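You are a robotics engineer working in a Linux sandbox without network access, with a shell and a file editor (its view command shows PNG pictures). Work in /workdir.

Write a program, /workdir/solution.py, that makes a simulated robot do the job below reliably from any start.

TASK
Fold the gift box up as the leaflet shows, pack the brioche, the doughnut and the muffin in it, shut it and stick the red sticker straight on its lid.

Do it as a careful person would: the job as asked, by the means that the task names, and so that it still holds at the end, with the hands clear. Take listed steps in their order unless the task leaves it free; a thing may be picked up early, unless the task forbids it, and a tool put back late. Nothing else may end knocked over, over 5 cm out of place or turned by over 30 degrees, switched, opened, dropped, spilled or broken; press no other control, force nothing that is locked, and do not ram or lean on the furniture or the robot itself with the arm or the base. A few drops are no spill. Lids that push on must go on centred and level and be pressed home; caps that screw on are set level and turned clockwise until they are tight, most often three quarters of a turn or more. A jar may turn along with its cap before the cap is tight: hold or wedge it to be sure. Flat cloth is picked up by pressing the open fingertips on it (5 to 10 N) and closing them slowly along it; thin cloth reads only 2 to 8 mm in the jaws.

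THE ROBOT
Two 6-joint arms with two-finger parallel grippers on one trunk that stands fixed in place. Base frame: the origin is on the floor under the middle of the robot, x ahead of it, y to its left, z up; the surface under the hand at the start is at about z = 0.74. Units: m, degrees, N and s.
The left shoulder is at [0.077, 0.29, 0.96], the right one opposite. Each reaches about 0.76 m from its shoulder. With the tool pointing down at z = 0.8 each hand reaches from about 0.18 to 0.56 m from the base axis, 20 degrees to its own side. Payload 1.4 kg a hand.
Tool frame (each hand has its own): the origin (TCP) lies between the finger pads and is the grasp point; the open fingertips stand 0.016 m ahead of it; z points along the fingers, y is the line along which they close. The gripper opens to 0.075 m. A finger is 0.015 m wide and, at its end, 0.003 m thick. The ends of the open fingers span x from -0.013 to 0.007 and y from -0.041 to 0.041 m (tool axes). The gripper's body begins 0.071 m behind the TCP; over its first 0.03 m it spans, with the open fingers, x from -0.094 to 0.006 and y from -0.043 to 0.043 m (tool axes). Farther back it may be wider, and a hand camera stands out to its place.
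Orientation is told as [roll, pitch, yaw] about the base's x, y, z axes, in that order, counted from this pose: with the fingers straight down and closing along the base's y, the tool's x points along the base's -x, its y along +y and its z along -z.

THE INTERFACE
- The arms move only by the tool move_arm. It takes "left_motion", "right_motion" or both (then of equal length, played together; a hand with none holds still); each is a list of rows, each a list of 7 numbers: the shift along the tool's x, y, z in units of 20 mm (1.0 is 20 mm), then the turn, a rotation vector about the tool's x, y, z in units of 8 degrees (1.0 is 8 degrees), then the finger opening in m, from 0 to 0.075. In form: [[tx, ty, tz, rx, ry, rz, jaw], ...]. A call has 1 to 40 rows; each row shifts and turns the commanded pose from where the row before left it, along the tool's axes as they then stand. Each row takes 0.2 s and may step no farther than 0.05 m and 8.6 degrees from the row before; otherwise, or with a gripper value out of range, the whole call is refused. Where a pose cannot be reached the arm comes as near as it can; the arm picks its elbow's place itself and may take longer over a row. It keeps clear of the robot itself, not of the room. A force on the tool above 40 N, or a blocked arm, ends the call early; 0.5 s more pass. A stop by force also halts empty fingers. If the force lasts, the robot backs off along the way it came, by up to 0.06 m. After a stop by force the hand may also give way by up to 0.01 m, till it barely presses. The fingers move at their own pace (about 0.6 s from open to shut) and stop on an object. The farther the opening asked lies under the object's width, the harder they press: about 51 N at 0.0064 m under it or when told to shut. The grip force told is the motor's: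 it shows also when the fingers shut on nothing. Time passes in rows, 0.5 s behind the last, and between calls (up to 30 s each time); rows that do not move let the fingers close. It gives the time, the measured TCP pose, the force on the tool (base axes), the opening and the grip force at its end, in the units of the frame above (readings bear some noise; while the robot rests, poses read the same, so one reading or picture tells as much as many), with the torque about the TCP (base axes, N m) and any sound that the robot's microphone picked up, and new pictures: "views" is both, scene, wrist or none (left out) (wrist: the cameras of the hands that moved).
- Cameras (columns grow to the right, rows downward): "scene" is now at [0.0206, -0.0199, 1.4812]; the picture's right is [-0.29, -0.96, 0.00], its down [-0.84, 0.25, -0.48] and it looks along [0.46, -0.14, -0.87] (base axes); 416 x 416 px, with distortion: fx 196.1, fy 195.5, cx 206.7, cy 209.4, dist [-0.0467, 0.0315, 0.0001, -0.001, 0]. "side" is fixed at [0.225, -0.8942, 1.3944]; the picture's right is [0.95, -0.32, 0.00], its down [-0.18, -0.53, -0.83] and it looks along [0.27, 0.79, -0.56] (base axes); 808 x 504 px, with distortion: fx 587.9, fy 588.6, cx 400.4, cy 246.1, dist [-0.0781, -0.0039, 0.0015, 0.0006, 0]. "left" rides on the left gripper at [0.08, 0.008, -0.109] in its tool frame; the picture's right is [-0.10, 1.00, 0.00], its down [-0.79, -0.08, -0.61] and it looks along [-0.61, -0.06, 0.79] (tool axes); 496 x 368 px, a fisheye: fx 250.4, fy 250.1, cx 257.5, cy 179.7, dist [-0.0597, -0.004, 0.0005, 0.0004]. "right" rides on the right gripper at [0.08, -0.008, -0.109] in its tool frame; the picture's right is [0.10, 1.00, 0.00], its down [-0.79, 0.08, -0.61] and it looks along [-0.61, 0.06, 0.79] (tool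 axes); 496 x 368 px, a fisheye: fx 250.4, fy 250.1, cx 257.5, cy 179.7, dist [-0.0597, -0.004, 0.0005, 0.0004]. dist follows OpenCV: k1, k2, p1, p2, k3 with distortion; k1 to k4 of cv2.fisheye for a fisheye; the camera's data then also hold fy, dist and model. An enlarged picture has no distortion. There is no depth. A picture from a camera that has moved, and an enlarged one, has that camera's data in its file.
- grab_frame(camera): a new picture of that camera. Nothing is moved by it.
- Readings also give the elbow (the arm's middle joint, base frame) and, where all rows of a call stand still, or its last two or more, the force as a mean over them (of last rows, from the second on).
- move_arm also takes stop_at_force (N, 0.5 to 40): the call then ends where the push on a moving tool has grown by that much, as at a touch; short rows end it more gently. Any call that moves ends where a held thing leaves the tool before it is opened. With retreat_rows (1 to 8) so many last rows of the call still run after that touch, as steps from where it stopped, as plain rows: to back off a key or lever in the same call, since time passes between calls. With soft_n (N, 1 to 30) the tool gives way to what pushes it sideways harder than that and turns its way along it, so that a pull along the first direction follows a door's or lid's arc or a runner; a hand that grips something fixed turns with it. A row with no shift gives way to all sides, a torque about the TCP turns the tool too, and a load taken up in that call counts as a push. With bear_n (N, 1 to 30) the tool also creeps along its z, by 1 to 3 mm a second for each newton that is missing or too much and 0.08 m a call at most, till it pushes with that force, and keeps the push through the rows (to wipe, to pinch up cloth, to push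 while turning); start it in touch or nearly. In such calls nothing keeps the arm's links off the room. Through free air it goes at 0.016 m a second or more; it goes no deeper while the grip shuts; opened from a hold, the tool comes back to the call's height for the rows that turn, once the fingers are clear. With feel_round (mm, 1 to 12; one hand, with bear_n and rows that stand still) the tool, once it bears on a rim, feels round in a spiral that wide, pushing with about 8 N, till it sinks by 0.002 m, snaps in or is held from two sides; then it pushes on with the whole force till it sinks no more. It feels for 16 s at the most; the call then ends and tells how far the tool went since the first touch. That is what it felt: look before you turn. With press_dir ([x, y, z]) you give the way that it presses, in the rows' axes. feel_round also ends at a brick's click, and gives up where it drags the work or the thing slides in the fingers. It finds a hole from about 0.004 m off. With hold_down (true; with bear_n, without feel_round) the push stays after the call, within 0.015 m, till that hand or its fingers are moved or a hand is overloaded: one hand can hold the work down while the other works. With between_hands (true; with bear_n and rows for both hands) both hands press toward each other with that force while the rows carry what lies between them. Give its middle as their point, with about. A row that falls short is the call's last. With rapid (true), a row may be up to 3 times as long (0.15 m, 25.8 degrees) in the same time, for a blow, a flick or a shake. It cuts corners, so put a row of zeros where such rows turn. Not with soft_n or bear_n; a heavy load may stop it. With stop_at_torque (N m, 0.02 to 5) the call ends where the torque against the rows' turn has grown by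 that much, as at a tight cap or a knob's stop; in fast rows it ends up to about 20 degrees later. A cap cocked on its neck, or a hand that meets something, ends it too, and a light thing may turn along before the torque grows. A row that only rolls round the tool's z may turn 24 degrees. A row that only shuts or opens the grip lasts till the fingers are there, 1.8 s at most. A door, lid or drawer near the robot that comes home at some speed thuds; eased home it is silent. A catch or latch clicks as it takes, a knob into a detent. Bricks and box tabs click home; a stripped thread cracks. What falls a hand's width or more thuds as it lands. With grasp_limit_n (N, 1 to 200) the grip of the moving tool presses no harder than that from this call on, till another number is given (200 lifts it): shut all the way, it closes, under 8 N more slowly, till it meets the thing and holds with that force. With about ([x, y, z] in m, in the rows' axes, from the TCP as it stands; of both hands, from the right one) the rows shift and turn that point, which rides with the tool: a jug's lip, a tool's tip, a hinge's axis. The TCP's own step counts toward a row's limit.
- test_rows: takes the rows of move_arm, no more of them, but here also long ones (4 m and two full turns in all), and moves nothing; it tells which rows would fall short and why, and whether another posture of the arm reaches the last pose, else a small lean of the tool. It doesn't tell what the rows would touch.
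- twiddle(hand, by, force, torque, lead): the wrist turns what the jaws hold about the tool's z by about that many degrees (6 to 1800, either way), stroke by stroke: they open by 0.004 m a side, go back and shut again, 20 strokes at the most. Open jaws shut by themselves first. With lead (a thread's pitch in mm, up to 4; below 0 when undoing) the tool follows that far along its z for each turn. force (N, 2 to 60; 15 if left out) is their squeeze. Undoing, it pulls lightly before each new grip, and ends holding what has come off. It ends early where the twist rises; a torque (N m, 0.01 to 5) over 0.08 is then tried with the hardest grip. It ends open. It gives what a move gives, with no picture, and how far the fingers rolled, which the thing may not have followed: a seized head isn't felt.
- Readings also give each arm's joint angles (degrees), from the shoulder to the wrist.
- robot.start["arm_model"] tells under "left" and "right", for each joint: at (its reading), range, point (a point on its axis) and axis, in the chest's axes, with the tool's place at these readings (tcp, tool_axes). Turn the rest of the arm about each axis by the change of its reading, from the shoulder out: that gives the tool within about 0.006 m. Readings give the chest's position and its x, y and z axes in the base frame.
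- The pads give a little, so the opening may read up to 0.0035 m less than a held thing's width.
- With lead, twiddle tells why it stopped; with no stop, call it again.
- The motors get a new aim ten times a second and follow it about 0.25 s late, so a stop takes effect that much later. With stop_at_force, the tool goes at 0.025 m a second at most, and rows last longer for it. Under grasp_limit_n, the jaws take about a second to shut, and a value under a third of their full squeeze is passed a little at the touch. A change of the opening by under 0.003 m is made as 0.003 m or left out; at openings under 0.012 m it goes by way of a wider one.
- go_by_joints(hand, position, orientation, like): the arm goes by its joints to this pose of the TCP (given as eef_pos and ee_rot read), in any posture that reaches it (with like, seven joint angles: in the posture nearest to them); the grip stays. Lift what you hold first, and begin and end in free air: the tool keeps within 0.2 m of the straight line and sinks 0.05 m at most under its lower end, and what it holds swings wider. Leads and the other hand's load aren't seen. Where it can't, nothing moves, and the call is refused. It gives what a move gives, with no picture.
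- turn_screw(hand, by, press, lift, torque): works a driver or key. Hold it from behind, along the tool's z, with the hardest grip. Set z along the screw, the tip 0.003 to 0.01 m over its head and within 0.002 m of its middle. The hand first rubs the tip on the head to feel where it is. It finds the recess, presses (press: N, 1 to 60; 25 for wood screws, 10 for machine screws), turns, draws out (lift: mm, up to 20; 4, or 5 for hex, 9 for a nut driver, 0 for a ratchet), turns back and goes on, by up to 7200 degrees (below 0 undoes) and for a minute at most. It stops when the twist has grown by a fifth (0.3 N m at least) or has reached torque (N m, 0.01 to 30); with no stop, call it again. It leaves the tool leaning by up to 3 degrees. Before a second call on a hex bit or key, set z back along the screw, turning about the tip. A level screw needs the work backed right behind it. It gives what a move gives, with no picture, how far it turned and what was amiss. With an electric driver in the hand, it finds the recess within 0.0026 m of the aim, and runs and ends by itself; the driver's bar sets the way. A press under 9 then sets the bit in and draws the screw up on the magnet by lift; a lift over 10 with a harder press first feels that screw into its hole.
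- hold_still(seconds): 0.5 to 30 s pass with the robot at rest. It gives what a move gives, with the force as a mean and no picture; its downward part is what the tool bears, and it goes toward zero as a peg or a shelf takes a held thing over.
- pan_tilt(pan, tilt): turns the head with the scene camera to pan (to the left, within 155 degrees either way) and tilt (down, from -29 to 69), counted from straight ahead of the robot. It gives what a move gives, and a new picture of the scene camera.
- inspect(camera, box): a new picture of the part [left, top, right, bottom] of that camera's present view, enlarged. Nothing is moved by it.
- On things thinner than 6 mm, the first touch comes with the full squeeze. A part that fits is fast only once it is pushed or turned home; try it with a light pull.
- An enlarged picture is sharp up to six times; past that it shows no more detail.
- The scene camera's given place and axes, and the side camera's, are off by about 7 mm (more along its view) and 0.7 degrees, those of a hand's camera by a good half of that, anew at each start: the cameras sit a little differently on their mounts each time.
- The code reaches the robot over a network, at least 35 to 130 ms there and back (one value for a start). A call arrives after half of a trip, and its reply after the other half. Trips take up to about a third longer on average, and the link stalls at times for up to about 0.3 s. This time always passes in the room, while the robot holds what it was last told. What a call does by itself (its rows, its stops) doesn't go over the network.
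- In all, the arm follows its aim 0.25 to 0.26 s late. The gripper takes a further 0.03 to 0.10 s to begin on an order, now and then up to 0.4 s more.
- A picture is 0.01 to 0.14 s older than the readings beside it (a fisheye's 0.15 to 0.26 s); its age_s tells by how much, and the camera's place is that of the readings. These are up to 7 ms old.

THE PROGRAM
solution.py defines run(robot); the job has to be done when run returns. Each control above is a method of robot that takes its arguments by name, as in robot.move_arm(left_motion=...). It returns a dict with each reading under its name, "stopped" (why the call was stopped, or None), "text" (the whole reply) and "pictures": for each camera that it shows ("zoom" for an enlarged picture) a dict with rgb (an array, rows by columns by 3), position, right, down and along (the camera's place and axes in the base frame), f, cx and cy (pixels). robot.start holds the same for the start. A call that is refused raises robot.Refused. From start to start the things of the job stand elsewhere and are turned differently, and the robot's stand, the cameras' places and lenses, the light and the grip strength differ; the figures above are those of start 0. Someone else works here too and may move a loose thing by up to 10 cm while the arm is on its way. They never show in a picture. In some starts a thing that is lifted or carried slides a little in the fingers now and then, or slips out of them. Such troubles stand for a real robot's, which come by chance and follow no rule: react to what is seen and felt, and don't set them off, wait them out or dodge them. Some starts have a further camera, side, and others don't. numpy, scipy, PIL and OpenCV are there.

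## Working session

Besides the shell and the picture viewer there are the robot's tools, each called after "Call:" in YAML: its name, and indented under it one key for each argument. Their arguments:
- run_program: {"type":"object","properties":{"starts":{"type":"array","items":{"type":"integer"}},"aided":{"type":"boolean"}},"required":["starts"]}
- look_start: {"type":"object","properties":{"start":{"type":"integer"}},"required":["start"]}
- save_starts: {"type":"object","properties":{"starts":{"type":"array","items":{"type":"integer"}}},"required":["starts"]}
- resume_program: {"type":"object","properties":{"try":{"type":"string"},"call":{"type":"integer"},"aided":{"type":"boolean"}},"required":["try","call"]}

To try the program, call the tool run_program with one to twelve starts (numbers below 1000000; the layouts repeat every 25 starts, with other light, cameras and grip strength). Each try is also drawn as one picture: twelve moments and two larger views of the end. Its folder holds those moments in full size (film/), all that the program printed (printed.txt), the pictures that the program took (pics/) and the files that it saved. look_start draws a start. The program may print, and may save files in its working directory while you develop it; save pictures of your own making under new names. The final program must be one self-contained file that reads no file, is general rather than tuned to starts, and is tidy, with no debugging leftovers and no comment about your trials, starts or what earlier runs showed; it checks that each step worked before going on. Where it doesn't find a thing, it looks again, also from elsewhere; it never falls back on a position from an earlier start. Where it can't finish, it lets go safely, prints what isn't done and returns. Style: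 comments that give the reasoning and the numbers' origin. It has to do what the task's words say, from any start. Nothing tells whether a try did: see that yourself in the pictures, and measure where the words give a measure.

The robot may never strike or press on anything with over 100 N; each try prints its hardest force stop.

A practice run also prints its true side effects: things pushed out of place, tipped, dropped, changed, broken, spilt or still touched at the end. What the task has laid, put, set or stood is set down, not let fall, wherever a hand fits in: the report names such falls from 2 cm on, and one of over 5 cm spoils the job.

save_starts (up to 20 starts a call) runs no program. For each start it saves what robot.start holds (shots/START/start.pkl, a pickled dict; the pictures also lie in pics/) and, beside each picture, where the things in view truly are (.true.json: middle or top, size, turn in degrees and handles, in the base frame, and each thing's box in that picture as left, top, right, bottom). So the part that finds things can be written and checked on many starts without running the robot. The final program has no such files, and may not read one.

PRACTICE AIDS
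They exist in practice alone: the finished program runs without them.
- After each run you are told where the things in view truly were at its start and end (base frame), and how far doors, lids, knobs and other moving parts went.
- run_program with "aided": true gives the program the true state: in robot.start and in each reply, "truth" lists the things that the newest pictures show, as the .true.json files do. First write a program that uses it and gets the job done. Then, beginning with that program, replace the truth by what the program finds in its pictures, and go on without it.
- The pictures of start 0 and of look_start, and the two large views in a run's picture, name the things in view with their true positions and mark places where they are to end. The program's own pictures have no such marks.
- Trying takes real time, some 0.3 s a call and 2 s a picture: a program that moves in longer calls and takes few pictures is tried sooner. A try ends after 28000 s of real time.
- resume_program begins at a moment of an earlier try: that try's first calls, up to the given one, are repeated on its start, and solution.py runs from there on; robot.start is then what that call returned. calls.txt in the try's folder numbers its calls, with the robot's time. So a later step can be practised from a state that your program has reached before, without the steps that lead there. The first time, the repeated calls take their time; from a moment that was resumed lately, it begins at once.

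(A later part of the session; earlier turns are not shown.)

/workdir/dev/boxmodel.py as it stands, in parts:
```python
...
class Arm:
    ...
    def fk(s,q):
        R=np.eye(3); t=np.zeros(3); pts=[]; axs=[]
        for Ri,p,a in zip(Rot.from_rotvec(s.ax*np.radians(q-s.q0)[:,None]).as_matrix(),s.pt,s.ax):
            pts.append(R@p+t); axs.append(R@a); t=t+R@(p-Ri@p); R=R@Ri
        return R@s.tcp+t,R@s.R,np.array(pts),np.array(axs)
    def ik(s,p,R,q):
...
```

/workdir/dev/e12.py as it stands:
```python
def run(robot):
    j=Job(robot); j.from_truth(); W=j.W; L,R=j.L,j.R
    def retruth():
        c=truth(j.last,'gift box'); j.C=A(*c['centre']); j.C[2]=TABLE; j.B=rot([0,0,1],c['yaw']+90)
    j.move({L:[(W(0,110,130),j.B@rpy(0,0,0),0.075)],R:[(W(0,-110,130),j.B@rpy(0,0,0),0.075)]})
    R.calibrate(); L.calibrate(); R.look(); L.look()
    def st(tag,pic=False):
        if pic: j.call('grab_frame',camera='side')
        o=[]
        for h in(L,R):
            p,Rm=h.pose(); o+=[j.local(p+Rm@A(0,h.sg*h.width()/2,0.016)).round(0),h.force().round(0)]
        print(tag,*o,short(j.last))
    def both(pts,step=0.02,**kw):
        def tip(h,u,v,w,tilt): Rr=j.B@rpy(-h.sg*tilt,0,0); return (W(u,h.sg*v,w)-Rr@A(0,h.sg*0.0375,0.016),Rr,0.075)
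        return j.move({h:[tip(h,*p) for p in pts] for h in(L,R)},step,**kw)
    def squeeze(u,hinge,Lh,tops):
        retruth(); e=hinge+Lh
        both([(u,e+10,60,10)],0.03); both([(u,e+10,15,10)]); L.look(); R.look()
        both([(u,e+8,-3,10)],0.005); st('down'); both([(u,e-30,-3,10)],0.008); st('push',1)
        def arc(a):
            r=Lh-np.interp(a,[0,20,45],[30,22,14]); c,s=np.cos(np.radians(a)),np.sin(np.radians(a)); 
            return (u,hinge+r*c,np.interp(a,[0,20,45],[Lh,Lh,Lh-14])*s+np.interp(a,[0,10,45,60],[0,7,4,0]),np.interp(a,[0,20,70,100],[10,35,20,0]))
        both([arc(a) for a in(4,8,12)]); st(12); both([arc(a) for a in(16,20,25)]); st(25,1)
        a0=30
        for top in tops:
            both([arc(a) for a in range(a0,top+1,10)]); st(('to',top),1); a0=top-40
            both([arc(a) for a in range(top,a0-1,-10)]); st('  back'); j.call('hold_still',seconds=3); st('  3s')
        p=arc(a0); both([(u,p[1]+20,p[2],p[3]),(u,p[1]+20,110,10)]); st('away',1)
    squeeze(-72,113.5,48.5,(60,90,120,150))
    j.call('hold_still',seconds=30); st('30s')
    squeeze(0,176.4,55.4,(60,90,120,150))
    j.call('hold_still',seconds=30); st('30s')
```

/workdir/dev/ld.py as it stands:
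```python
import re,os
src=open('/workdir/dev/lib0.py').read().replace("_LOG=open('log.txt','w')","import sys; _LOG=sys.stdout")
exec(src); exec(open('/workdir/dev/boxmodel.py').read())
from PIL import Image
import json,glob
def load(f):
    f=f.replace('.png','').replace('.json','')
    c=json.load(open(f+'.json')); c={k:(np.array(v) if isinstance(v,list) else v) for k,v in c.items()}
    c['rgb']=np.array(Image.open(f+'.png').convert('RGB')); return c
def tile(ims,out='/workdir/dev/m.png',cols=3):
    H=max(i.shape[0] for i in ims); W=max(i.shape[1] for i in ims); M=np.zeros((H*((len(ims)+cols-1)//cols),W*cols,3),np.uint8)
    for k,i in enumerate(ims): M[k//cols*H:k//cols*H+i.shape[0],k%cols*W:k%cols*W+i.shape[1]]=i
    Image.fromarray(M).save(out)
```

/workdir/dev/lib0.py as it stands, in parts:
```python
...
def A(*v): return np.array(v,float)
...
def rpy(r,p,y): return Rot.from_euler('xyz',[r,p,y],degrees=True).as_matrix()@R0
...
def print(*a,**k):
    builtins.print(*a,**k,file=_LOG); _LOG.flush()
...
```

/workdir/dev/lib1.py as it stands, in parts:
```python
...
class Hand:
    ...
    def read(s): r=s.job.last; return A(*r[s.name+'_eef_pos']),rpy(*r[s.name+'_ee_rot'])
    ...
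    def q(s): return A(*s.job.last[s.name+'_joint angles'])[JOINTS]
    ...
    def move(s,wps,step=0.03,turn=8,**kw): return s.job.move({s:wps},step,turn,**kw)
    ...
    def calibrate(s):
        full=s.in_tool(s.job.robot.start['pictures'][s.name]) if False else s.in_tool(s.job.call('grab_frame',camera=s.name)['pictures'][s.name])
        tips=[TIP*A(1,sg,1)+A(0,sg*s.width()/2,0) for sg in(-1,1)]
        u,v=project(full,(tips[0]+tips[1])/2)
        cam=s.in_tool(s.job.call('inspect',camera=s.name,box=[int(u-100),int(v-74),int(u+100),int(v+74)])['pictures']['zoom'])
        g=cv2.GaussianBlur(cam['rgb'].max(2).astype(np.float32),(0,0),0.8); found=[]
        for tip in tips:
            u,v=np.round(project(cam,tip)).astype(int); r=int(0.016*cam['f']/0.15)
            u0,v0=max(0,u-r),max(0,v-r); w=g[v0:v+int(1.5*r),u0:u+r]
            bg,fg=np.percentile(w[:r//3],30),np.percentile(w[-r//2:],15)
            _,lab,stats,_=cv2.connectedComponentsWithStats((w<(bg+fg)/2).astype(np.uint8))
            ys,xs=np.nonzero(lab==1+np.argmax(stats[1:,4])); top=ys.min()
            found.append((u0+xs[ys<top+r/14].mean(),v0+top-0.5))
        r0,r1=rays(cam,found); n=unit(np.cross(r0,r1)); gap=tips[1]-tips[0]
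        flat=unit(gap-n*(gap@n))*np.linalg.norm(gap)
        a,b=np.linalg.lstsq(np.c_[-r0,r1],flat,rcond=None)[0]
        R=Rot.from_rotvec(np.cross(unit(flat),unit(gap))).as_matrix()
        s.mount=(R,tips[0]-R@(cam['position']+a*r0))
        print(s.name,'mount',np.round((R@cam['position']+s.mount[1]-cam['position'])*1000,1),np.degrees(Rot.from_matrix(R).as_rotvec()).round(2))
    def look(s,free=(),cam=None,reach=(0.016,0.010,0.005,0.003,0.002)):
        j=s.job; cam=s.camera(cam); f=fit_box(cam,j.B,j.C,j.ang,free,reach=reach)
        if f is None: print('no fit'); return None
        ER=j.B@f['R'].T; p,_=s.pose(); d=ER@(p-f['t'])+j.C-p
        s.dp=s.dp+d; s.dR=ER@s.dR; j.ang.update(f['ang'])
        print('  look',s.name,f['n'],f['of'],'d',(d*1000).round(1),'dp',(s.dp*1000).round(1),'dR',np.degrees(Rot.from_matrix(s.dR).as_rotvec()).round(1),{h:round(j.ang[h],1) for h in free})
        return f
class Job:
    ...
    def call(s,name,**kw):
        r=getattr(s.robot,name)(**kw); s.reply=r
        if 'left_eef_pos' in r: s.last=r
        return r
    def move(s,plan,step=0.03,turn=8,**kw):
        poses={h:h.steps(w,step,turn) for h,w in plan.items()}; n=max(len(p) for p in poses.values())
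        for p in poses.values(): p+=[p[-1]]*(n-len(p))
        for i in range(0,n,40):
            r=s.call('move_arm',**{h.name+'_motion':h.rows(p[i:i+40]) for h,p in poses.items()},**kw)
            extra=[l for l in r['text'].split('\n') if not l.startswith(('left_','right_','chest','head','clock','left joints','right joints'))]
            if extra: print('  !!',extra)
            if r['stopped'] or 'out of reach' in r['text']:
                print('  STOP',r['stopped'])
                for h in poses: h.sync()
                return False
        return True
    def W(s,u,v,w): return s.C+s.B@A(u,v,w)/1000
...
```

View /workdir/dev/m.png

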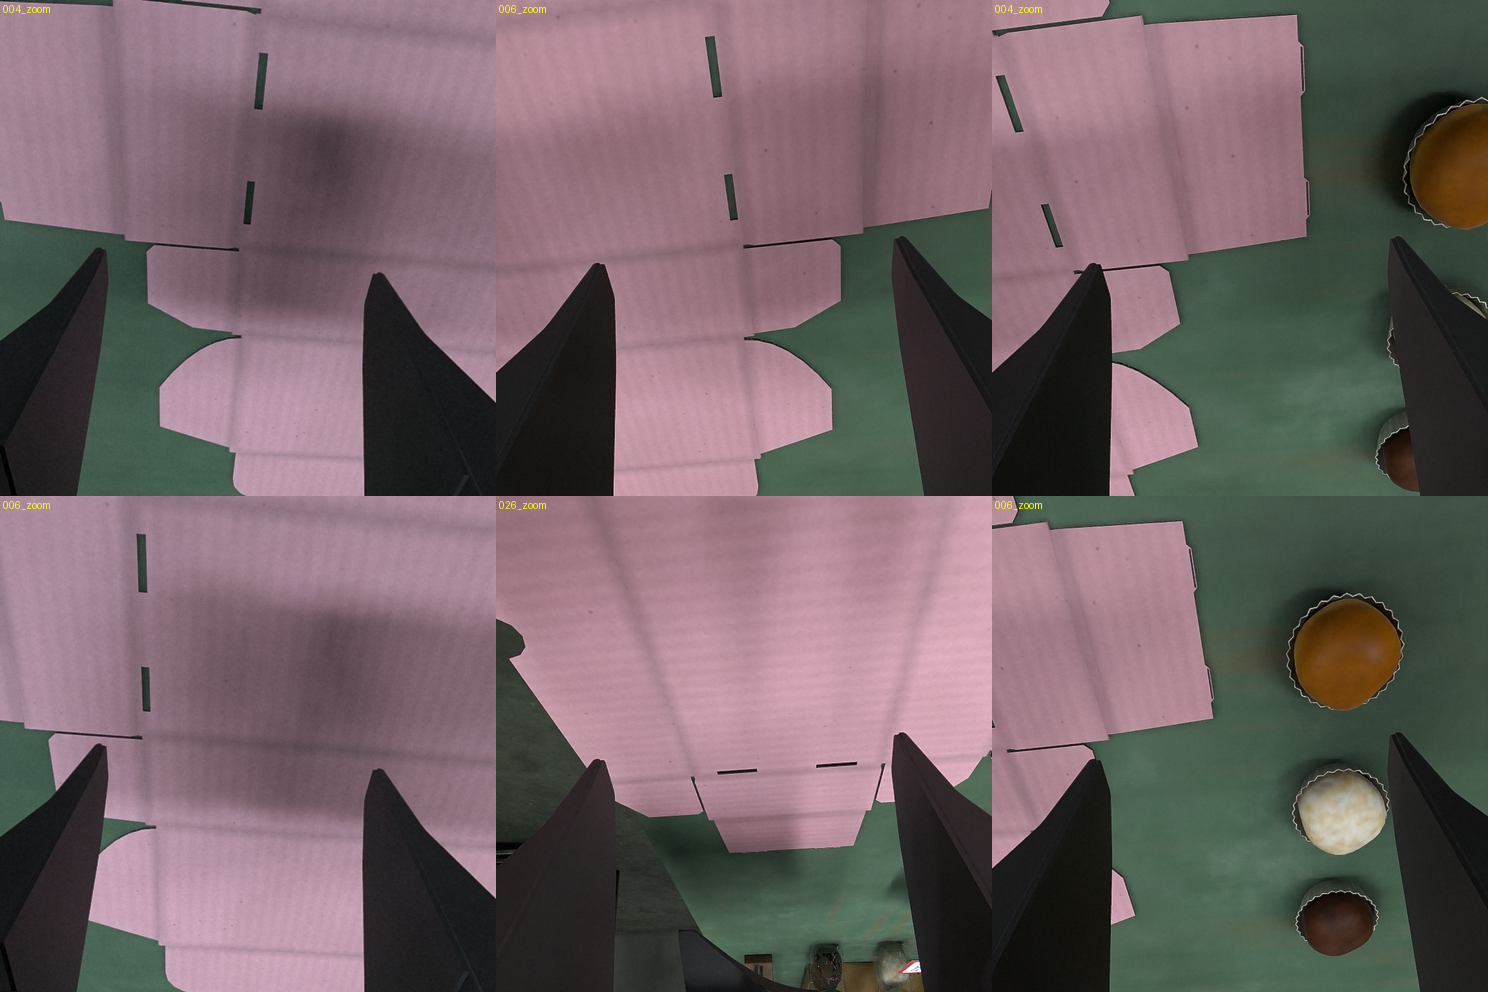

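```bash
cd /workdir; cat dev/e7.py; python3 - <<'EOF'
import pickle,re
st,D=pickle.load(open('runs/013_start21/data.pkl','rb'))
k=0
for kind,P,txt in D:
    if kind=='hands' and 'other arm' in txt and k<3: print(txt[:400]); k+=1
m=st['arm_model']['right']
for key in m: print(key,m[key])
EOF
```

```text
def run(robot):
    import re
    j=Job(robot); L,R=j.L,j.R; rng=np.random.default_rng(0); data=[]
    home={L:A(0.33,0.33,0.86),R:A(0.33,-0.33,0.86)}
    j.move({h:[(home[h],rpy(0,0,0),0.0)] for h in(L,R)})
    def ok(h,p,Rm):
        q=h.arm.ik(p,Rm,h.q()); return q is not None and (q>h.arm.lim[:,0]+8).all() and (q<h.arm.lim[:,1]-8).all()
    def rows(h,poses):
        keep=h.cp,h.cR,h.jaw; r=h.rows(poses); h.cp,h.cR,h.jaw=keep; return r
    t0=time.time()
    while len(data)<140:
        Rm=rpy(rng.uniform(-45,45),rng.uniform(-60,20),0); Rm=Rm@rot([0,0,1],rng.uniform(-110,110)); jaw=rng.choice([0,0.075])
        p=A(0.38,rng.uniform(-0.4,0.1),rng.uniform(0.75,0.88))
        if not ok(R,p,Rm): continue
        poses=[(p-A(0.007*k,0,0),Rm,jaw) for k in range(40)]
        data.append(('body',{'right':poses},robot.test_rows(right_motion=rows(R,poses))['text']))
    print(time.time()-t0)
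    while len(data)<340:
        P={}
        c=A(rng.uniform(0.33,0.42),rng.uniform(-0.05,0.05),0.77)
        for h in(L,R):
            Rm=rpy(-h.sg*rng.uniform(-20,40),rng.uniform(-30,20),0)@rot([0,0,1],rng.uniform(-110,110)); jaw=rng.choice([0,0.075])
            p=c+A(rng.uniform(-0.06,0.06),0,rng.uniform(0,0.08))
            P[h]=[(p+A(0,h.sg*(0.19-0.005*k),0),Rm,jaw) for k in range(40)]
        if not all(ok(h,*P[h][k][:2]) for h in P for k in(0,30)): continue
        data.append(('hands',{h.name:P[h] for h in P},robot.test_rows(**{h.name+'_motion':rows(h,P[h]) for h in P})['text']))
    print(time.time()-t0)
    pickle.dump((robot.start,data),open('data.pkl','wb'))
left hand would fall short: row 30 (row 30: the arm would meet the other arm; short by 0.004 m and 0.0 degrees; another posture of the arm reaches the last pose)
left hand would fall short: row 34 (row 34: the arm would meet the other arm; short by 0.005 m and 0.0 degrees; another posture of the arm reaches the last pose)
left hand would fall short: row 21 (row 21: the arm would meet the other arm; short by 0.004 m and 0.0 degrees; another posture of the arm reaches the last pose)
at [-25.02, 5.42, 0.0, 99.69, 74.41, 90.83, -24.94]
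range [[-148.0, 173.0], [-88.0, 118.0], [0.0, 0.0], [2.0, 175.0], [-88.0, 88.0], [2.0, 178.0], [-118.0, 118.0]]
point [[0.06, -0.3, -0.0409], [0.0781, -0.3084, 0.0], [0.0781, -0.3084, 0.0], [0.1007, -0.319, 0.2628], [0.3292, -0.4256, 0.2569], [0.3656, -0.4426, 0.1832], [0.3298, -0.4265, 0.1476]]
axis [[0.0, 0.0, 1.0], [0.423, 0.9062, 0.0], [0.0, 0.0, 0.0], [0.423, 0.9062, 0.0], [0.423, 0.9062, 0.0], [-0.9061, 0.4229, -0.0083], [0.0014, -0.0167, -0.9999]]
slides [False, False, False, False, False, False, False]
tcp [0.286, -0.4286, 0.0165]
tool_axes [[-1.0, 0.0015, -0.0014], [0.0015, 0.9999, -0.0167], [0.0014, -0.0167, -0.9999]]
```

```bash
cd /workdir; cat > dev/a5.py <<'EOF'
exec(open('/workdir/dev/ld.py').read())
from scipy.optimize import minimize
st,D=pickle.load(open('runs/013_start21/data.pkl','rb'))
arms={h:Arm(st['arm_model'][h],A(*st['chest position'])) for h in('left','right')}
def pts(h,p,R,jaw,q):
    _,_,P,ax=arms[h].fk(q); sg=1 if h=='left' else -1; o=[]
    T=lambda x,y,z:p+R@A(x,y,z)/1000; w=jaw*500
    for s in(-1,1):
        o+=[(T(0,s*(w+2),10),0),(T(-8,s*(w+4),-8),1),(T(-5,s*(w+8),-30),1),(T(-35,s*(w+8),-30),1),(T(-5,s*(w+11),-52),2),(T(-40,s*(w+11),-52),2),(T(-80,s*(w+11),-52),2)]
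        o+=[(T(-10,s*30,-74),3),(T(-44,s*30,-74),3),(T(-80,s*30,-74),3)]
    o+=[(T(-44,0,z),4) for z in(-100,-125,-150,-175)]
    o+=[(T(88,sg*8,-115),5),(T(55,sg*5,-112),6),(T(20,0,-108),6)]
    o+=[(P[4]+ax[4]*d,7) for d in(0.02,0,-0.03)]+[(P[4]-ax[4]*0.06,8)]
    o+=[(P[3]+ax[3]*d,9) for d in(-0.02,0.02)]+[((P[3]+P[4])/2,10)]
    o+=[(P[3]+(P[2]-P[3])*f,11) for f in(0.2,0.4,0.6,0.8)]
    return np.array([a for a,_ in o]),np.array([b for _,b in o])
S=[]
for kind,P,txt in D:
    m=re.search(r'row (\d+): ([^;]*)',txt); row=int(m.group(1)) if m else 41; why=m.group(2) if m else ''
    hit=('body' in why and kind=='body') or ('other arm' in why)
    if row<=2: continue
    def at(k):
        o=[]
        for h in P:
            p,R,jaw=P[h][k]; q=arms[h].ik(p,R,arms[h].q0)
            if q is None: return None
            o.append(pts(h,p,R,jaw,q))
        return o
    s=at(min(row,40)-1 if hit else row-2)
    if s: S.append((kind,hit,s))
G=S[0][2][0][1]
def clear(x,kind,s):
    r=x[G]
    if kind=='hands': d=np.linalg.norm(s[0][0][:,None]-s[1][0][None],axis=2)*1000-r[:,None]-r[None]; i=np.unravel_index(d.argmin(),d.shape); return d.min(),(G[i[0]],G[i[1]])
    P=s[0][0]*1000; dx=P[:,0]-x[12]; dz=np.maximum(P[:,2]-x[13],x[14]-P[:,2])
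    d=np.where((dx>0)&(dz>0),np.hypot(dx,dz),np.maximum(dx,dz))-r; return d.min(),G[d.argmin()]
x0=A(8,12,16,20,35,20,10,32,25,30,25,28,140,915,890)
def cost(x):
    c=0
    for kind,hit,s in S:
        d,_=clear(x,kind,s); e=d+3 if hit else min(d,0); c+=np.log1p((e/5)**2)
    return c+0.003*((x-x0)**2).sum()
r=minimize(cost,x0,method='Powell',options=dict(maxfev=2500)); x=r.x; print(x.round(0),r.fun)
for kind in('body','hands'):
    for hit in(True,False):
        d=[clear(x,k,s) for k,h,s in S if k==kind and h==hit]
        print(kind,hit,len(d),np.percentile([a for a,_ in d],[0,5,25,50,75,95]).round(0) if d else '')
from collections import Counter
print(Counter(str(clear(x,k,s)[1]) for k,h,s in S if h))
EOF
time python3 dev/a5.py
```

```text
[  8.   3.   3.   4.   5.   5.   2.   4.   9.   6.   5.   4. 269. 903. 900.] 262.92746911123726
body True 125 [-8. -5. -4. -3. -1.  8.]
body False 15 [-5. -5. -3. -2. -1.  0.]
hands True 54 [-6. -3.  8. 20. 33. 53.]
hands False 144 [-6. -3. -1.  2.  6. 20.]
Counter({'4': 45, '3': 25, '2': 21, '1': 15, '(np.int64(3), np.int64(3))': 10, '(np.int64(3), np.int64(2))': 8, '(np.int64(7), np.int64(8))': 7, '5': 5, '6': 5, '7': 4, '(np.int64(2), np.int64(3))': 4, '10': 3, '(np.int64(2), np.int64(2))': 3, '8': 2, '(np.int64(6), np.int64(3))': 2, '(np.int64(1), np.int64(1))': 2, '(np.int64(2), np.int64(1))': 2, '(np.int64(1), np.int64(0))': 2, '(np.int64(1), np.int64(3))': 1, '(np.int64(9), np.int64(5))': 1, '(np.int64(5), np.int64(4))': 1, '(np.int64(4), np.int64(9))': 1, '(np.int64(8), np.int64(5))': 1, '(np.int64(5), np.int64(5))': 1, '(np.int64(1), np.int64(2))': 1, '(np.int64(0), np.int64(1))': 1, '(np.int64(7), np.int64(2))': 1, '(np.int64(7), np.int64(3))': 1, '(np.int64(0), np.int64(2))': 1, '(np.int64(3), np.int64(1))': 1, '(np.int64(0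), np.int64(5))': 1, '(np.int64(4), np.int64(5))': 1})
real	0m21.048s
user	0m20.894s
sys	0m0.153s
```

```bash
cd /workdir; cat > dev/a6.py <<'EOF'
exec(open('/workdir/dev/a5.py').read().split('S=[]')[0])
n=0
for kind,P,txt in D:
    if kind!='body': continue
    m=re.search(r'row (\d+): ([^;]*)',txt)
    if not m or 'body' not in m.group(2): continue
    row=int(m.group(1)); p,R,jaw=P['right'][row-1]; q=arms['right'].ik(p,R,arms['right'].q0)
    X,G=pts('right',p,R,jaw,q); sel=(X[:,2]>0.84)&(X[:,2]<0.96); i=np.argmin(np.where(sel,X[:,0],9))
    print(row,p.round(3),R[:,2].round(2),jaw,X[i].round(3),G[i],q.round(0), txt[-70:] if n<3 else ''); n+=1
    if n>24: break
EOF
python3 dev/a6.py
```

```text
33 [0.156 0.007 0.869] [ 0.61  0.21 -0.77] 0.0 [0.066 0.062 0.91 ] 3 [ 93.  15. 123.  28. 128. -17.] 4 m and 0.0 degrees; no clear posture reaches the last pose from here)
32 [0.163 0.068 0.856] [ 0.03  0.17 -0.99] 0.0 [0.163 0.067 0.846] 0 [ 67.  23. 107.  41.  88.  77.] 8 m and 0.0 degrees; no clear posture reaches the last pose from here)
26 [ 0.205 -0.312  0.862] [-0.11 -0.7  -0.7 ] 0.075 [ 0.139 -0.228  0.861] 2 [ 42.  17. 140.  61. 117. -54.] 5 m and 0.0 degrees; no clear posture reaches the last pose from here)
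11 [ 0.31  -0.386  0.766] [ 0.59  0.07 -0.81] 0.075 [ 0.231 -0.399  0.842] 6 [-24.  10. 161. -23.  72. -37.] 
27 [ 0.198 -0.206  0.768] [ 0.13  0.29 -0.95] 0.0 [ 0.11  -0.189  0.882] 5 [  7.   3. 166.   1.  74.  49.] 
32 [0.163 0.045 0.871] [ 0.29  0.34 -0.89] 0.0 [ 0.079 -0.055  0.935] 5 [ 75.  11. 119.  26. 101.  28.] 
27 [ 0.198 -0.103  0.794] [ 0.24 -0.22 -0.95] 0.0 [ 0.106 -0.138  0.9  ] 5 [ 63.  22. 126.  37. 108.  26.] 
32 [ 0.163 -0.358  0.858] [-0.19 -0.17 -0.97] 0.075 [ 0.127 -0.34   0.852] 0 [  3. -14. 150.  55.  99. -57.] 
22 [ 0.233 -0.371  0.794] [ 0.59  0.44 -0.68] 0.075 [ 0.126 -0.343  0.888] 5 [-63.  23. 149.  19.  44.   5.] 
21 [ 0.24  -0.374  0.803] [ 0.35 -0.52 -0.78] 0.075 [ 0.185 -0.395  0.859] 2 [ -9. -22. 172.   2. 117.  56.] 
12 [ 0.303 -0.251  0.837] [ 0.71 -0.46 -0.54] 0.0 [ 0.195 -0.189  0.851] 6 [ 38.  -7. 161.  -1. 143.  55.] 
31 [ 0.17  -0.187  0.831] [-0.28 -0.09 -0.96] 0.0 [ 0.149 -0.182  0.954] 6 [ 33.  11. 135.  50.  86.  31.] 
31 [ 0.17  -0.151  0.819] [-0.2   0.7  -0.69] 0.075 [ 0.106 -0.247  0.907] 5 [ 11.  11. 153.  20.  43.   7.] 
33 [ 0.156 -0.044  0.871] [ 0.41  0.43 -0.8 ] 0.075 [ 0.069 -0.057  0.96 ] 6 [ 69. -25. 161.  10. 103. 110.] 
32 [ 0.163 -0.393  0.862] [ 0.02 -0.57 -0.82] 0.075 [ 0.106 -0.426  0.947] 2 [-20. -44. 160.  49. 122.  71.] 
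32 [0.163 0.086 0.866] [-0.21  0.69 -0.7 ] 0.075 [0.126 0.1   0.875] 0 [ 63.  16. 124.   4.  60.   2.] 
22 [0.233 0.062 0.785] [ 0.32  0.49 -0.81] 0.075 [ 0.183 -0.036  0.844] 6 [ 67.  26. 127.  -8.  96.   0.] 
29 [ 0.184 -0.38   0.845] [ 0.42  0.06 -0.91] 0.075 [ 0.114 -0.458  0.865] 2 [-68. -21. 158.  36.  66.  27.] 
10 [ 0.317 -0.021  0.817] [ 0.83  0.18 -0.53] 0.0 [ 0.192 -0.085  0.93 ] 4 [ 57.  20. 152. -41. 127.  83.] 
11 [ 0.31  -0.367  0.795] [ 0.64  0.62 -0.45] 0.0 [ 0.177 -0.374  0.852] 5 [-50.  37. 134.  17.  27.  -0.] 
31 [ 0.17  -0.279  0.865] [-0.3  -0.11 -0.95] 0.075 [ 0.159 -0.318  0.863] 0 [  8.  -1. 139.  60.  94.  21.] 
12 [ 0.303 -0.107  0.822] [ 0.7  -0.42 -0.58] 0.0 [ 0.166 -0.122  0.866] 5 [ 62.  31. 117.  35. 144.  29.] 
30 [0.177 0.009 0.831] [ 0.23  0.47 -0.85] 0.0 [ 0.106 -0.106  0.884] 5 [ 68.   6. 138.   4.  92.  17.] 
32 [ 0.163 -0.103  0.86 ] [ 0.38  0.66 -0.65] 0.0 [ 0.04  -0.172  0.896] 5 [ 45. -46. 175.   2.  79.  50.] 
22 [ 0.233 -0.361  0.835] [ 0.75  0.5  -0.44] 0.0 [ 0.113 -0.428  0.951] 4 [ -65.   -2.  160.   38.   28. -121.] 
```

```bash
cd /workdir; python3 - <<'EOF'
s=open('dev/a5.py').read()
s=s.replace("x0=A(8,12,16,20,35,20,10,32,25,30,25,28,140,915,890)","x0=A(6,10,14,18,33,18,8,32,25,30,25,28,145,868,850)")
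s=s.replace("    if s: S.append((kind,hit,s))","    if s and not(kind=='body' and abs(P['right'][0][0][1]+0.3)<0.13): S.append((kind,hit,s))")
s=s.replace("r=minimize(cost,x0,method='Powell',options=dict(maxfev=2500)); x=r.x; print(x.round(0),r.fun)",
"""x=x0.copy(); best=cost(x); print(best)
for step in(6,3,3,1.5,1.5):
    for i in range(len(x)):
        for d in(step,-step):
            while True:
                y=x.copy(); y[i]+=d; c=cost(y)
                if c<best and y[i]>0: x,best=y,c
                else: break
print(x.round(0),best)""").replace("0.003*","0.01*").replace("str(clear(x,k,s)[1])","str(np.array(clear(x,k,s)[1]))")
open('dev/a5.py','w').write(s)
EOF
time python3 dev/a5.py
```

```text
716.3587818210473
[  4.   4.   4.   4.   2.  15.   5.   5.   8.   6.   7.   8. 169. 853. 836.] 262.26055021455124
body True 68 [-12. -10.  -5.  -2.   4.  20.]
body False 13 [-8. -4.  5. 18. 24. 56.]
hands True 54 [-5. -3.  6. 17. 32. 52.]
hands False 144 [-13.  -5.  -1.   1.   5.  17.]
Counter({'5': 24, '0': 18, '3': 13, '1': 9, '[3 3]': 9, '[3 2]': 8, '[7 8]': 7, '[2 3]': 4, '6': 3, '[2 2]': 3, '[6 3]': 3, '[5 5]': 2, '[1 2]': 2, '[1 1]': 2, '2': 1, '[1 3]': 1, '[9 5]': 1, '[5 4]': 1, '[4 9]': 1, '[8 5]': 1, '[0 1]': 1, '[7 2]': 1, '[7 3]': 1, '[5 6]': 1, '[3 1]': 1, '[5 3]': 1, '[2 1]': 1, '[0 5]': 1, '[4 5]': 1})
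real	0m3.619s
user	0m3.709s
sys	0m0.094s
```

```bash
cd /workdir; python3 - <<'EOF'
s=open('dev/lib1.py').read()
s=s.replace("(w<(bg+fg)/2).astype(np.uint8)","(w<min((bg+fg)/2,1.5*fg+15)).astype(np.uint8)")
s=s.replace("'left joints','right joints'))]","'left joints','right joints','stops so far'))]")
open('dev/lib1.py','w').write(s)
s=open('dev/e12.py').read()
s=s.replace("""    j.move({L:[(W(0,110,130),j.B@rpy(0,0,0),0.075)],R:[(W(0,-110,130),j.B@rpy(0,0,0),0.075)]})
    R.calibrate(); L.calibrate(); R.look(); L.look()""","""    j.move({L:[(W(0,200,130),j.B@rpy(0,0,0),0.075)],R:[(W(-10,-15,110),j.B@rpy(0,0,0),0.075)]}); R.calibrate(); R.look()
    j.move({R:[(W(0,-200,130),j.B@rpy(0,0,0),0.075)],L:[(W(-10,15,110),j.B@rpy(0,0,0),0.075)]}); L.calibrate(); L.look()""")
s=s.replace("[10,35,20,0]","[10,30,25,25]").replace("if pic: j.call('grab_frame',camera='side')","if pic: j.call('inspect',camera='right',box=[260-120,60,260+60,194])")
s=s.replace("squeeze(-72,113.5,48.5,(60,90,120,150))","squeeze(-72,113.5,48.5,(70,100,130,160))").replace("a0=top-40","a0=30")
s=s.replace("squeeze(0,176.4,55.4,(60,90,120,150))","squeeze(0,176.4,55.4,(70,100,130,160))")
open('dev/e12.py','w').write(s)
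EOF
cat dev/lib0.py dev/boxmodel.py dev/lib1.py dev/e12.py > solution.py
```

```text
(no output)
```

Call:
run_program:
  starts: [21]
  aided: true

```text
start 21: the program ran to its end; ended at 156 s after 67 calls; force stops 0; side effects: none; picture: runs/019_start21/film.png
truly, at the start (base frame, m): gift box middle [0.389, -0.005, 0.741], turned -88.0 degrees; brioche middle [0.395, 0.295, 0.757]; gift box inside top [0.393, -0.005, 0.742], turned -88.0 degrees; doughnut middle [0.486, 0.296, 0.758]; muffin middle [0.575, 0.292, 0.758]; red sticker middle [0.529, -0.349, 0.815], turned -90.0 degrees; gift box left front ear middle [0.306, 0.129, 0.741], turned to -0.0 degrees (shut 90.0, open 0.0); gift box left wall top middle [0.383, 0.169, 0.741], turned to 0.0 degrees (shut 90.0, open 0.0); gift box left inner wall middle [0.383, 0.199, 0.741], turned to 0.0 degrees (shut 90.0, open 0.0); gift box left outer wall middle [0.384, 0.139, 0.741], turned to 0.0 degrees (shut 90.0, open 0.0); gift box left back ear middle [0.463, 0.133, 0.741], turned to 0.0 degrees (shut 90.0, open 0.0); gift box front wall middle [0.309, -0.007, 0.741], turned to -0.0 degrees (shut 90.0, open 0.0); cocoa bun packet middle [0.455, -0.64, 0.819], turned -90.0 degrees; gift box right inner wall middle [0.394, -0.209, 0.741], turned to 0.0 degrees (shut 90.0, open 0.0); green label clip middle [0.36, -0.695, 0.777], turned -90.0 degrees; gift box back wall middle [0.469, -0.003, 0.741], turned to -0.0 degrees (shut 90.0, open 0.0)
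truly, at the end (base frame, m): gift box middle [0.381, -0.01, 0.741], turned -88.0 degrees; brioche middle [0.395, 0.295, 0.757]; gift box inside top [0.385, -0.01, 0.742], turned -88.0 degrees; doughnut middle [0.486, 0.296, 0.758]; muffin middle [0.575, 0.292, 0.758]; red sticker middle [0.529, -0.349, 0.815], turned -90.0 degrees; gift box left inner wall middle [0.374, 0.194, 0.743], turned to 1.1 degrees (shut 90.0, open 0.0); gift box left wall top middle [0.375, 0.164, 0.742], turned to 1.1 degrees (shut 90.0, open 0.0); gift box right inner wall middle [0.388, -0.214, 0.741], turned to 0.5 degrees (shut 90.0, open 0.0); gift box right wall top middle [0.387, -0.184, 0.741], turned to 0.4 degrees (shut 90.0, open 0.0); gift box left outer wall middle [0.376, 0.134, 0.741], turned to 0.4 degrees (shut 90.0, open 0.0); gift box right outer wall middle [0.386, -0.154, 0.741], turned to -0.0 degrees (shut 90.0, open 0.0); gift box left back ear middle [0.455, 0.128, 0.741], turned to 0.0 degrees (shut 90.0, open 0.0); gift box right front ear middle [0.307, -0.149, 0.741], turned to 0.3 degrees (shut 90.0, open 0.0); gift box left front ear middle [0.298, 0.123, 0.741], turned to 0.0 degrees (shut 90.0, open 0.0); gift box right back ear middle [0.464, -0.144, 0.741], turned to 0.0 degrees (shut 90.0, open 0.0)
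truly, parts that move: gift box left front ear turns from 90 (shut) to 0 (open) degrees: -0 at the start, -0 to 9.8 on the way, 0 at the end; gift box left wall top turns from 90 (shut) to 0 (open) degrees: 0 at the start, 0 to 2.3 on the way, 1.1 at the end; gift box left inner wall turns from 90 (shut) to 0 (open) degrees: 0 at the start, 0 to 2.2 on the way, 1.1 at the end; gift box left outer wall turns from 90 (shut) to 0 (open) degrees: 0 at the start, 0 to 2.2 on the way, 0.4 at the end; gift box left back ear turns from 90 (shut) to 0 (open) degrees: 0 at the start, 0 to 0 on the way, 0 at the end; gift box front wall turns from 90 (shut) to 0 (open) degrees: -0 at the start, -0 to -0 on the way, -0 at the end; gift box right inner wall turns from 90 (shut) to 0 (open) degrees: 0 at the start, 0 to 4.7 on the way, 0.5 at the end; gift box back wall turns from 90 (shut) to 0 (open) degrees: -0 at the start, -0 to -0 on the way, -0 at the end
```

```bash
cd /workdir; d=$(ls -d runs/* | tail -1); cat $d/log.txt | grep -v '^  3s' | cut -c1-200
```

```text
right mount [ 1.2  2.1 -3. ] [ 0.12  0.   -0.21]
  look right 258 417 d [ 3.6 -6.1 -2.3] dp [ 3.6 -6.1 -2.3] dR [-0.7  1.3 -0.8] {}
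left mount [-6.4 -1.2  5. ] [-0.11  0.    0.2 ]
  look left 231 417 d [ 3.9  9.4 -2.8] dp [ 3.9  9.4 -2.8] dR [ 1.9  1.4 -0.2] {}
  look left 137 405 d [-3.8 -1.8  1.8] dp [ 0.1  7.5 -1. ] dR [ 1.5  1.6 -0.4] {}
  look right 141 408 d [-0.2  0.2  1.9] dp [ 3.4 -5.9 -0.4] dR [-0.3  1.8 -0.6] {}
down [-74. 171.   1.] [-1.  1.  4.] [ -71. -170.    0.] [-0.  0.  3.] box [0.389, -0.005, 0.741] -88.0 
push [-75. 163.   0.] [0. 6. 4.] [ -73. -154.    0.] [-0. -6.  3.] box [0.389, -0.002, 0.741] -89.0 
12 [-81. 160.  10.] [ 0.  3. -0.] [ -80. -158.   13.] [ 2. -4.  1.] box [0.383, -0.006, 0.741] -89.0 Lfront ear=9.8 Rfront ear=14.0
25 [-73. 141.  23.] [ 0.  0. -0.] [ -78. -142.   23.] [ 1.  1. -0.] box [0.383, -0.007, 0.741] -89.0 
('to', 70) [-71. 126.  32.] [-1.  1. -0.] [ -74. -126.   31.] [-1. -1.  0.] box [0.383, -0.007, 0.741] -89.0 
  back [-72. 140.  26.] [ 0. -0.  0.] [ -72. -139.   28.] [ 1. -1. -0.] box [0.383, -0.007, 0.741] -89.0 
('to', 100) [-72. 109.  34.] [-0. -0.  0.] [ -75. -108.   36.] [-1. -1.  0.] box [0.383, -0.007, 0.741] -89.0 
  back [-73. 141.  25.] [-1.  0. -0.] [ -71. -138.   27.] [ 1. -0.  0.] box [0.383, -0.007, 0.741] -89.0 
('to', 130) [-73.  93.  26.] [ 0.  1. -1.] [-75. -91.  28.] [0. 0. 1.] box [0.383, -0.007, 0.741] -89.0 
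  back [-73. 140.  25.] [-0.  0. -1.] [ -72. -138.   27.] [1. 0. 0.] box [0.383, -0.007, 0.741] -89.0 
('to', 160) [-73.  82.  12.] [ 0. -0. -0.] [-74. -81.  13.] [-1.  0.  0.] box [0.383, -0.007, 0.741] -89.0 
  back [-71. 139.  27.] [ 2. -0. -1.] [ -73. -138.   26.] [0. 0. 1.] box [0.383, -0.007, 0.741] -89.0 
away [-73. 162. 107.] [-0.  0. -1.] [ -73. -159.  107.] [-1. -1. -1.] box [0.383, -0.007, 0.741] -89.0 
30s [-72. 161. 108.] [-0.  0. -0.] [ -73. -158.  108.] [ 0. -0. -0.] box [0.383, -0.007, 0.741] -89.0 
  look left 287 408 d [ 0.2 -3.7  2.7] dp [0.3 3.9 1.7] dR [ 0.7  1.8 -1. ] {}
  look right 268 407 d [-3.   3.8  1.1] dp [ 0.4 -2.   0.7] dR [ 0.3  1.8 -1.2] {}
down [  1. 239.   2.] [-1. -1.  5.] [  -0. -238.    1.] [-0.  0.  3.] box [0.383, -0.007, 0.741] -89.0 
push [  0. 230.   2.] [-1.  6.  1.] [  -2. -223.    1.] [-0. -5.  0.] box [0.383, -0.003, 0.741] -89.0 
12 [ -3. 229.  12.] [1. 3. 0.] [  -2. -227.   13.] [-1. -4.  1.] box [0.381, -0.006, 0.741] -89.0 Linner=2.2 Rinner=4.7 Lwall top=2.3 Rwall top=4.7 Louter=2.2 Router=1.4
25 [  0. 208.  25.] [-0. -1. -0.] [  -3. -207.   25.] [ 0.  1. -0.] box [0.381, -0.01, 0.741] -88.0 Lwall top=1.1 Linner=1.1
('to', 70) [ -1. 191.  37.] [ 1. -0. -0.] [  -4. -190.   36.] [-1.  0. -1.] box [0.381, -0.01, 0.741] -88.0 Lwall top=1.1 Linner=1.1
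  back [  2. 207.  32.] [0. 0. 0.] [   1. -207.   32.] [-0.  1. -0.] box [0.381, -0.01, 0.741] -88.0 Lwall top=1.1 Linner=1.1
('to', 100) [ -0. 170.  40.] [-0.  0. -1.] [  -3. -169.   39.] [-1. -1. -1.] box [0.381, -0.01, 0.741] -88.0 Lwall top=1.1 Linner=1.1
  back [  2. 208.  32.] [-0. -0. -0.] [   1. -206.   32.] [-0. -0. -0.] box [0.381, -0.01, 0.741] -88.0 Lwall top=1.1 Linner=1.1
('to', 130) [ -1. 150.  31.] [-1.  0. -0.] [  -2. -149.   34.] [ 0. -0.  0.] box [0.381, -0.01, 0.741] -88.0 Lwall top=1.1 Linner=1.1
  back [  2. 208.  31.] [-2.  0.  0.] [   2. -206.   34.] [ 0. -1. -0.] box [0.381, -0.01, 0.741] -88.0 Lwall top=1.1 Linner=1.1
('to', 160) [  1. 138.  16.] [-1.  0.  1.] [  -1. -136.   16.] [-1.  0.  2.] box [0.381, -0.01, 0.741] -88.0 Lwall top=1.1 Linner=1.1
  back [  2. 207.  32.] [-0. -0.  1.] [   1. -208.   33.] [-2.  0.  1.] box [0.381, -0.01, 0.741] -88.0 Lwall top=1.1 Linner=1.1
away [ -1. 228. 107.] [-1. -0. -0.] [  -3. -229.  107.] [-1. -0. -0.] box [0.381, -0.01, 0.741] -88.0 Linner=1.1 Lwall top=1.1
30s [ -0. 227. 107.] [ 0.  0. -0.] [  -2. -228.  109.] [-0. -0. -0.] box [0.381, -0.01, 0.741] -88.0 Linner=1.1 Lwall top=1.1
```

```bash
cd /workdir; python3 - <<'EOF'
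s=open('dev/e12.py').read()
a=s.index("        both([(u,e+8,-3,10)]"); b=s.index("        a0=30")
s=s[:a]+'''        both([(u,e+8,-3,5)],0.005); st('down'); both([(u,e-42,-3,5)],0.008); st('push',1)
        def arc(a,pre=0):
            r=Lh-14; c,s=np.cos(np.radians(a)),np.sin(np.radians(a))
            return (u,hinge+r*c,r*s,25)
        for w,t,pre in((10,8,42),(18,14,42),(26,20,42),(32,25,42)):
            both([(u,e-pre,w,t)],0.005); st(w,1)
'''+s[b:].replace("a0=30\n","a0=70\n",1)
s=s.replace("(70,100,130,160)","(80,110,140,170)")
open('dev/e12.py','w').write(s)
EOF
cat dev/lib0.py dev/boxmodel.py dev/lib1.py dev/e12.py > solution.py
```

```text
(no output)
```

Call:
run_program:
  starts: [21]
  aided: true

```text
start 21: the program ran to its end; ended at 164 s after 77 calls; force stops 0; side effects: none; picture: runs/020_start21/film.png
truly, at the start (base frame, m): gift box middle [0.389, -0.005, 0.741], turned -88.0 degrees; brioche middle [0.395, 0.295, 0.757]; gift box inside top [0.393, -0.005, 0.742], turned -88.0 degrees; doughnut middle [0.486, 0.296, 0.758]; muffin middle [0.575, 0.292, 0.758]; red sticker middle [0.529, -0.349, 0.815], turned -90.0 degrees; gift box left front ear middle [0.306, 0.129, 0.741], turned to -0.0 degrees (shut 90.0, open 0.0); gift box left wall top middle [0.383, 0.169, 0.741], turned to 0.0 degrees (shut 90.0, open 0.0); gift box left inner wall middle [0.383, 0.199, 0.741], turned to 0.0 degrees (shut 90.0, open 0.0); gift box left outer wall middle [0.384, 0.139, 0.741], turned to 0.0 degrees (shut 90.0, open 0.0); gift box left back ear middle [0.463, 0.133, 0.741], turned to 0.0 degrees (shut 90.0, open 0.0); gift box front wall middle [0.309, -0.007, 0.741], turned to -0.0 degrees (shut 90.0, open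 0.0); cocoa bun packet middle [0.455, -0.64, 0.819], turned -90.0 degrees; gift box right inner wall middle [0.394, -0.209, 0.741], turned to 0.0 degrees (shut 90.0, open 0.0); green label clip middle [0.36, -0.695, 0.777], turned -90.0 degrees; gift box back wall middle [0.469, -0.003, 0.741], turned to -0.0 degrees (shut 90.0, open 0.0)
truly, at the end (base frame, m): gift box middle [0.378, -0.003, 0.741], turned -88.0 degrees; brioche middle [0.395, 0.295, 0.757]; gift box inside top [0.382, -0.003, 0.742], turned -88.0 degrees; doughnut middle [0.486, 0.296, 0.758]; muffin middle [0.575, 0.292, 0.758]; red sticker middle [0.529, -0.349, 0.815], turned -90.0 degrees; gift box left inner wall middle [0.371, 0.201, 0.741], turned to -0.1 degrees (shut 90.0, open 0.0); gift box left wall top middle [0.372, 0.171, 0.741], turned to -0.0 degrees (shut 90.0, open 0.0); gift box right inner wall middle [0.386, -0.207, 0.741], turned to -0.3 degrees (shut 90.0, open 0.0); gift box right wall top middle [0.385, -0.177, 0.741], turned to -0.3 degrees (shut 90.0, open 0.0); gift box left outer wall middle [0.373, 0.141, 0.741], turned to 0.1 degrees (shut 90.0, open 0.0); gift box right outer wall middle [0.384, -0.147, 0.741], turned to 0.5 degrees (shut 90.0, open 0.0); gift box left back ear middle [0.452, 0.136, 0.741], turned to 0.0 degrees (shut 90.0, open 0.0); gift box left front ear middle [0.295, 0.13, 0.741], turned to 0.0 degrees (shut 90.0, open 0.0); gift box right back ear middle [0.462, -0.136, 0.741], turned to 0.0 degrees (shut 90.0, open 0.0); gift box right front ear middle [0.305, -0.142, 0.741], turned to 0.0 degrees (shut 90.0, open 0.0)
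truly, parts that move: gift box left front ear turns from 90 (shut) to 0 (open) degrees: -0 at the start, -0 to 6.6 on the way, 0 at the end; gift box left wall top turns from 90 (shut) to 0 (open) degrees: 0 at the start, 0 to 5.5 on the way, -0 at the end; gift box left inner wall turns from 90 (shut) to 0 (open) degrees: 0 at the start, -0.1 to 5.8 on the way, -0.1 at the end; gift box left outer wall turns from 90 (shut) to 0 (open) degrees: 0 at the start, 0 to 0.1 on the way, 0.1 at the end; gift box left back ear turns from 90 (shut) to 0 (open) degrees: 0 at the start, 0 to 0 on the way, 0 at the end; gift box front wall turns from 90 (shut) to 0 (open) degrees: -0 at the start, -0 to -0 on the way, -0 at the end; gift box right inner wall turns from 90 (shut) to 0 (open) degrees: 0 at the start, -0.3 to 8.5 on the way, -0.3 at the end; gift box back wall turns from 90 (shut) to 0 (open) degrees: -0 at the start, -0 to -0 on the way, -0 at the end
```

```bash
cd /workdir; d=$(ls -d runs/* | tail -1); cat $d/log.txt | tail -n +7 | cut -c1-200
```

```text
down [-73. 171.   2.] [-2.  1.  6.] [ -74. -170.   -0.] [-3. -1.  1.] box [0.389, -0.005, 0.741] -88.0 
push [-74. 158.   6.] [ 0. 10.  6.] [ -75. -156.    5.] [ 0. -9.  5.] box [0.389, -0.005, 0.741] -89.0 Rfront ear=7.1 Lfront ear=6.6
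10 [-81. 159.   6.] [ 0.  6. -1.] [ -82. -156.    9.] [-1. -5.  1.] box [0.381, -0.005, 0.741] -88.0 Lfront ear=5.1 Rfront ear=10.9
18 [-72. 131.  14.] [ 2.  0. -1.] [ -76. -130.   16.] [ 2.  0. -0.] box [0.381, -0.007, 0.741] -88.0 
26 [-73. 121.  24.] [ 1. -1. -1.] [ -73. -120.   25.] [ 1. -0.  0.] box [0.381, -0.007, 0.741] -88.0 
32 [-73. 121.  31.] [ 1. -1. -0.] [ -73. -120.   31.] [ 2. -1. -0.] box [0.381, -0.007, 0.741] -88.0 
('to', 80) [-73. 123.  31.] [ 0.  1. -1.] [ -73. -121.   32.] [ 0. -1.  1.] box [0.381, -0.007, 0.741] -88.0 
  back [-70. 143.  19.] [-0. -0.  1.] [ -70. -142.   19.] [-1. -0.  0.] box [0.381, -0.007, 0.741] -88.0 
  3s [-70. 143.  19.] [-0. -0.  0.] [ -70. -142.   19.] [-0.  0.  0.] box [0.381, -0.007, 0.741] -88.0 
('to', 110) [-73. 103.  33.] [-0.  1.  0.] [ -73. -102.   33.] [-1.  0.  0.] box [0.381, -0.007, 0.741] -88.0 
  back [-71. 143.  19.] [ 0. -0.  1.] [ -70. -143.   19.] [ 2. -0.  1.] box [0.381, -0.007, 0.741] -88.0 
  3s [-71. 144.  19.] [-0. -0.  0.] [ -71. -143.   18.] [-0.  0.  0.] box [0.381, -0.007, 0.741] -88.0 
('to', 140) [-73.  89.  23.] [-1.  1.  1.] [-73. -89.  24.] [-1. -1. -0.] box [0.381, -0.007, 0.741] -88.0 
  back [-70. 143.  19.] [-0.  1.  1.] [ -71. -142.   18.] [-1.  0.  1.] box [0.381, -0.007, 0.741] -88.0 
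  3s [-70. 143.  19.] [-0. -0.  0.] [ -71. -142.   18.] [0. 0. 0.] box [0.381, -0.007, 0.741] -88.0 
('to', 170) [-72.  81.   8.] [-1.  1.  1.] [-73. -80.   7.] [-1. -0.  1.] box [0.381, -0.008, 0.741] -88.0 
  back [-70. 144.  19.] [0. 0. 0.] [ -71. -144.   19.] [0. 0. 1.] box [0.381, -0.008, 0.741] -88.0 
  3s [-70. 144.  19.] [0. 0. 0.] [ -71. -144.   19.] [-0.  0.  0.] box [0.381, -0.008, 0.741] -88.0 
away [-73. 167. 108.] [-1.  2.  0.] [ -74. -164.  108.] [-0. -0. -1.] box [0.381, -0.008, 0.741] -88.0 
30s [-72. 166. 109.] [ 0.  0. -0.] [ -72. -163.  109.] [-0. -0. -0.] box [0.381, -0.008, 0.741] -88.0 
  look left 289 408 d [-0.3 -5.1  1.9] dp [0.3 3.5 2.2] dR [ 0.8  1.8 -1.1] {}
  look right 276 407 d [-3.2  3.5  1.1] dp [-0.2 -2.2  0.3] dR [ 0.3  1.7 -1.3] {}
down [  0. 240.   2.] [-0.  1.  2.] [  -2. -239.   -0.] [-1.  0.  2.] box [0.381, -0.008, 0.741] -88.0 
push [ -1. 228.   7.] [-1.  8.  5.] [  -2. -222.    4.] [ 0. -7.  2.] box [0.382, -0.005, 0.741] -88.0 Rinner=2.0 Linner=2.8 Rwall top=2.0 Lwall top=2.8
10 [ -6. 226.   8.] [ 1.  7. -1.] [  -4. -225.    9.] [-1. -7.  1.] box [0.378, -0.007, 0.741] -87.0 Linner=2.6 Rinner=4.6 Lwall top=2.4 Rwall top=4.4
18 [ -6. 226.  14.] [0. 7. 0.] [  -3. -224.   16.] [ 2. -6.  0.] box [0.378, -0.007, 0.741] -87.0 Linner=5.8 Rinner=8.3 Lwall top=5.5 Rwall top=7.9
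26 [ -1. 198.  23.] [ 1.  0. -0.] [  -4. -196.   24.] [ 1. -1.  0.] box [0.378, -0.003, 0.741] -88.0 
32 [  1. 190.  30.] [ 2. -0. -0.] [   0. -190.   30.] [ 0. -0.  0.] box [0.378, -0.003, 0.741] -88.0 
('to', 80) [  1. 186.  38.] [-2.  0. -1.] [  -2. -186.   37.] [ 0. -1. -0.] box [0.378, -0.003, 0.741] -88.0 
  back [  4. 213.  23.] [0. 0. 0.] [   2. -212.   23.] [ 0.  0. -1.] box [0.378, -0.003, 0.741] -88.0 
  3s [  4. 213.  23.] [-0. -0.  0.] [   1. -211.   23.] [ 0. -0.  0.] box [0.378, -0.003, 0.741] -88.0 
('to', 110) [  1. 163.  40.] [ 0.  1. -0.] [  -2. -161.   39.] [-0. -0.  1.] box [0.378, -0.003, 0.741] -88.0 
  back [  1. 213.  23.] [-0.  0.  1.] [   2. -213.   23.] [0. 1. 1.] box [0.378, -0.003, 0.741] -88.0 
  3s [  1. 213.  23.] [-0. -0.  0.] [   2. -213.   23.] [-0.  0.  0.] box [0.378, -0.003, 0.741] -88.0 
('to', 140) [  0. 145.  28.] [-2.  0.  1.] [   0. -145.   29.] [-0. -1.  1.] box [0.378, -0.003, 0.741] -88.0 
  back [  2. 212.  22.] [ 0. -0.  0.] [   1. -212.   23.] [0. 1. 1.] box [0.378, -0.003, 0.741] -88.0 
  3s [  2. 212.  22.] [-0. -0.  0.] [   0. -212.   23.] [-0. -0.  0.] box [0.378, -0.003, 0.741] -88.0 
('to', 170) [  1. 137.   8.] [-0.  1. -0.] [   1. -136.    8.] [ 1.  1. -0.] box [0.378, -0.003, 0.741] -88.0 
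  back [  3. 213.  22.] [-0. -0. -0.] [   1. -213.   21.] [-2. -1.  1.] box [0.378, -0.003, 0.741] -88.0 
  3s [  3. 213.  22.] [-0. -0.  0.] [   1. -213.   21.] [-0.  0.  0.] box [0.378, -0.003, 0.741] -88.0 
away [ -1. 233. 107.] [ 1.  0. -1.] [  -0. -233.  109.] [ 0. -0. -1.] box [0.378, -0.003, 0.741] -88.0 
30s [ -0. 233. 108.] [ 0.  0. -0.] [   1. -233.  110.] [ 0. -0. -0.] box [0.378, -0.003, 0.741] -88.0 
```

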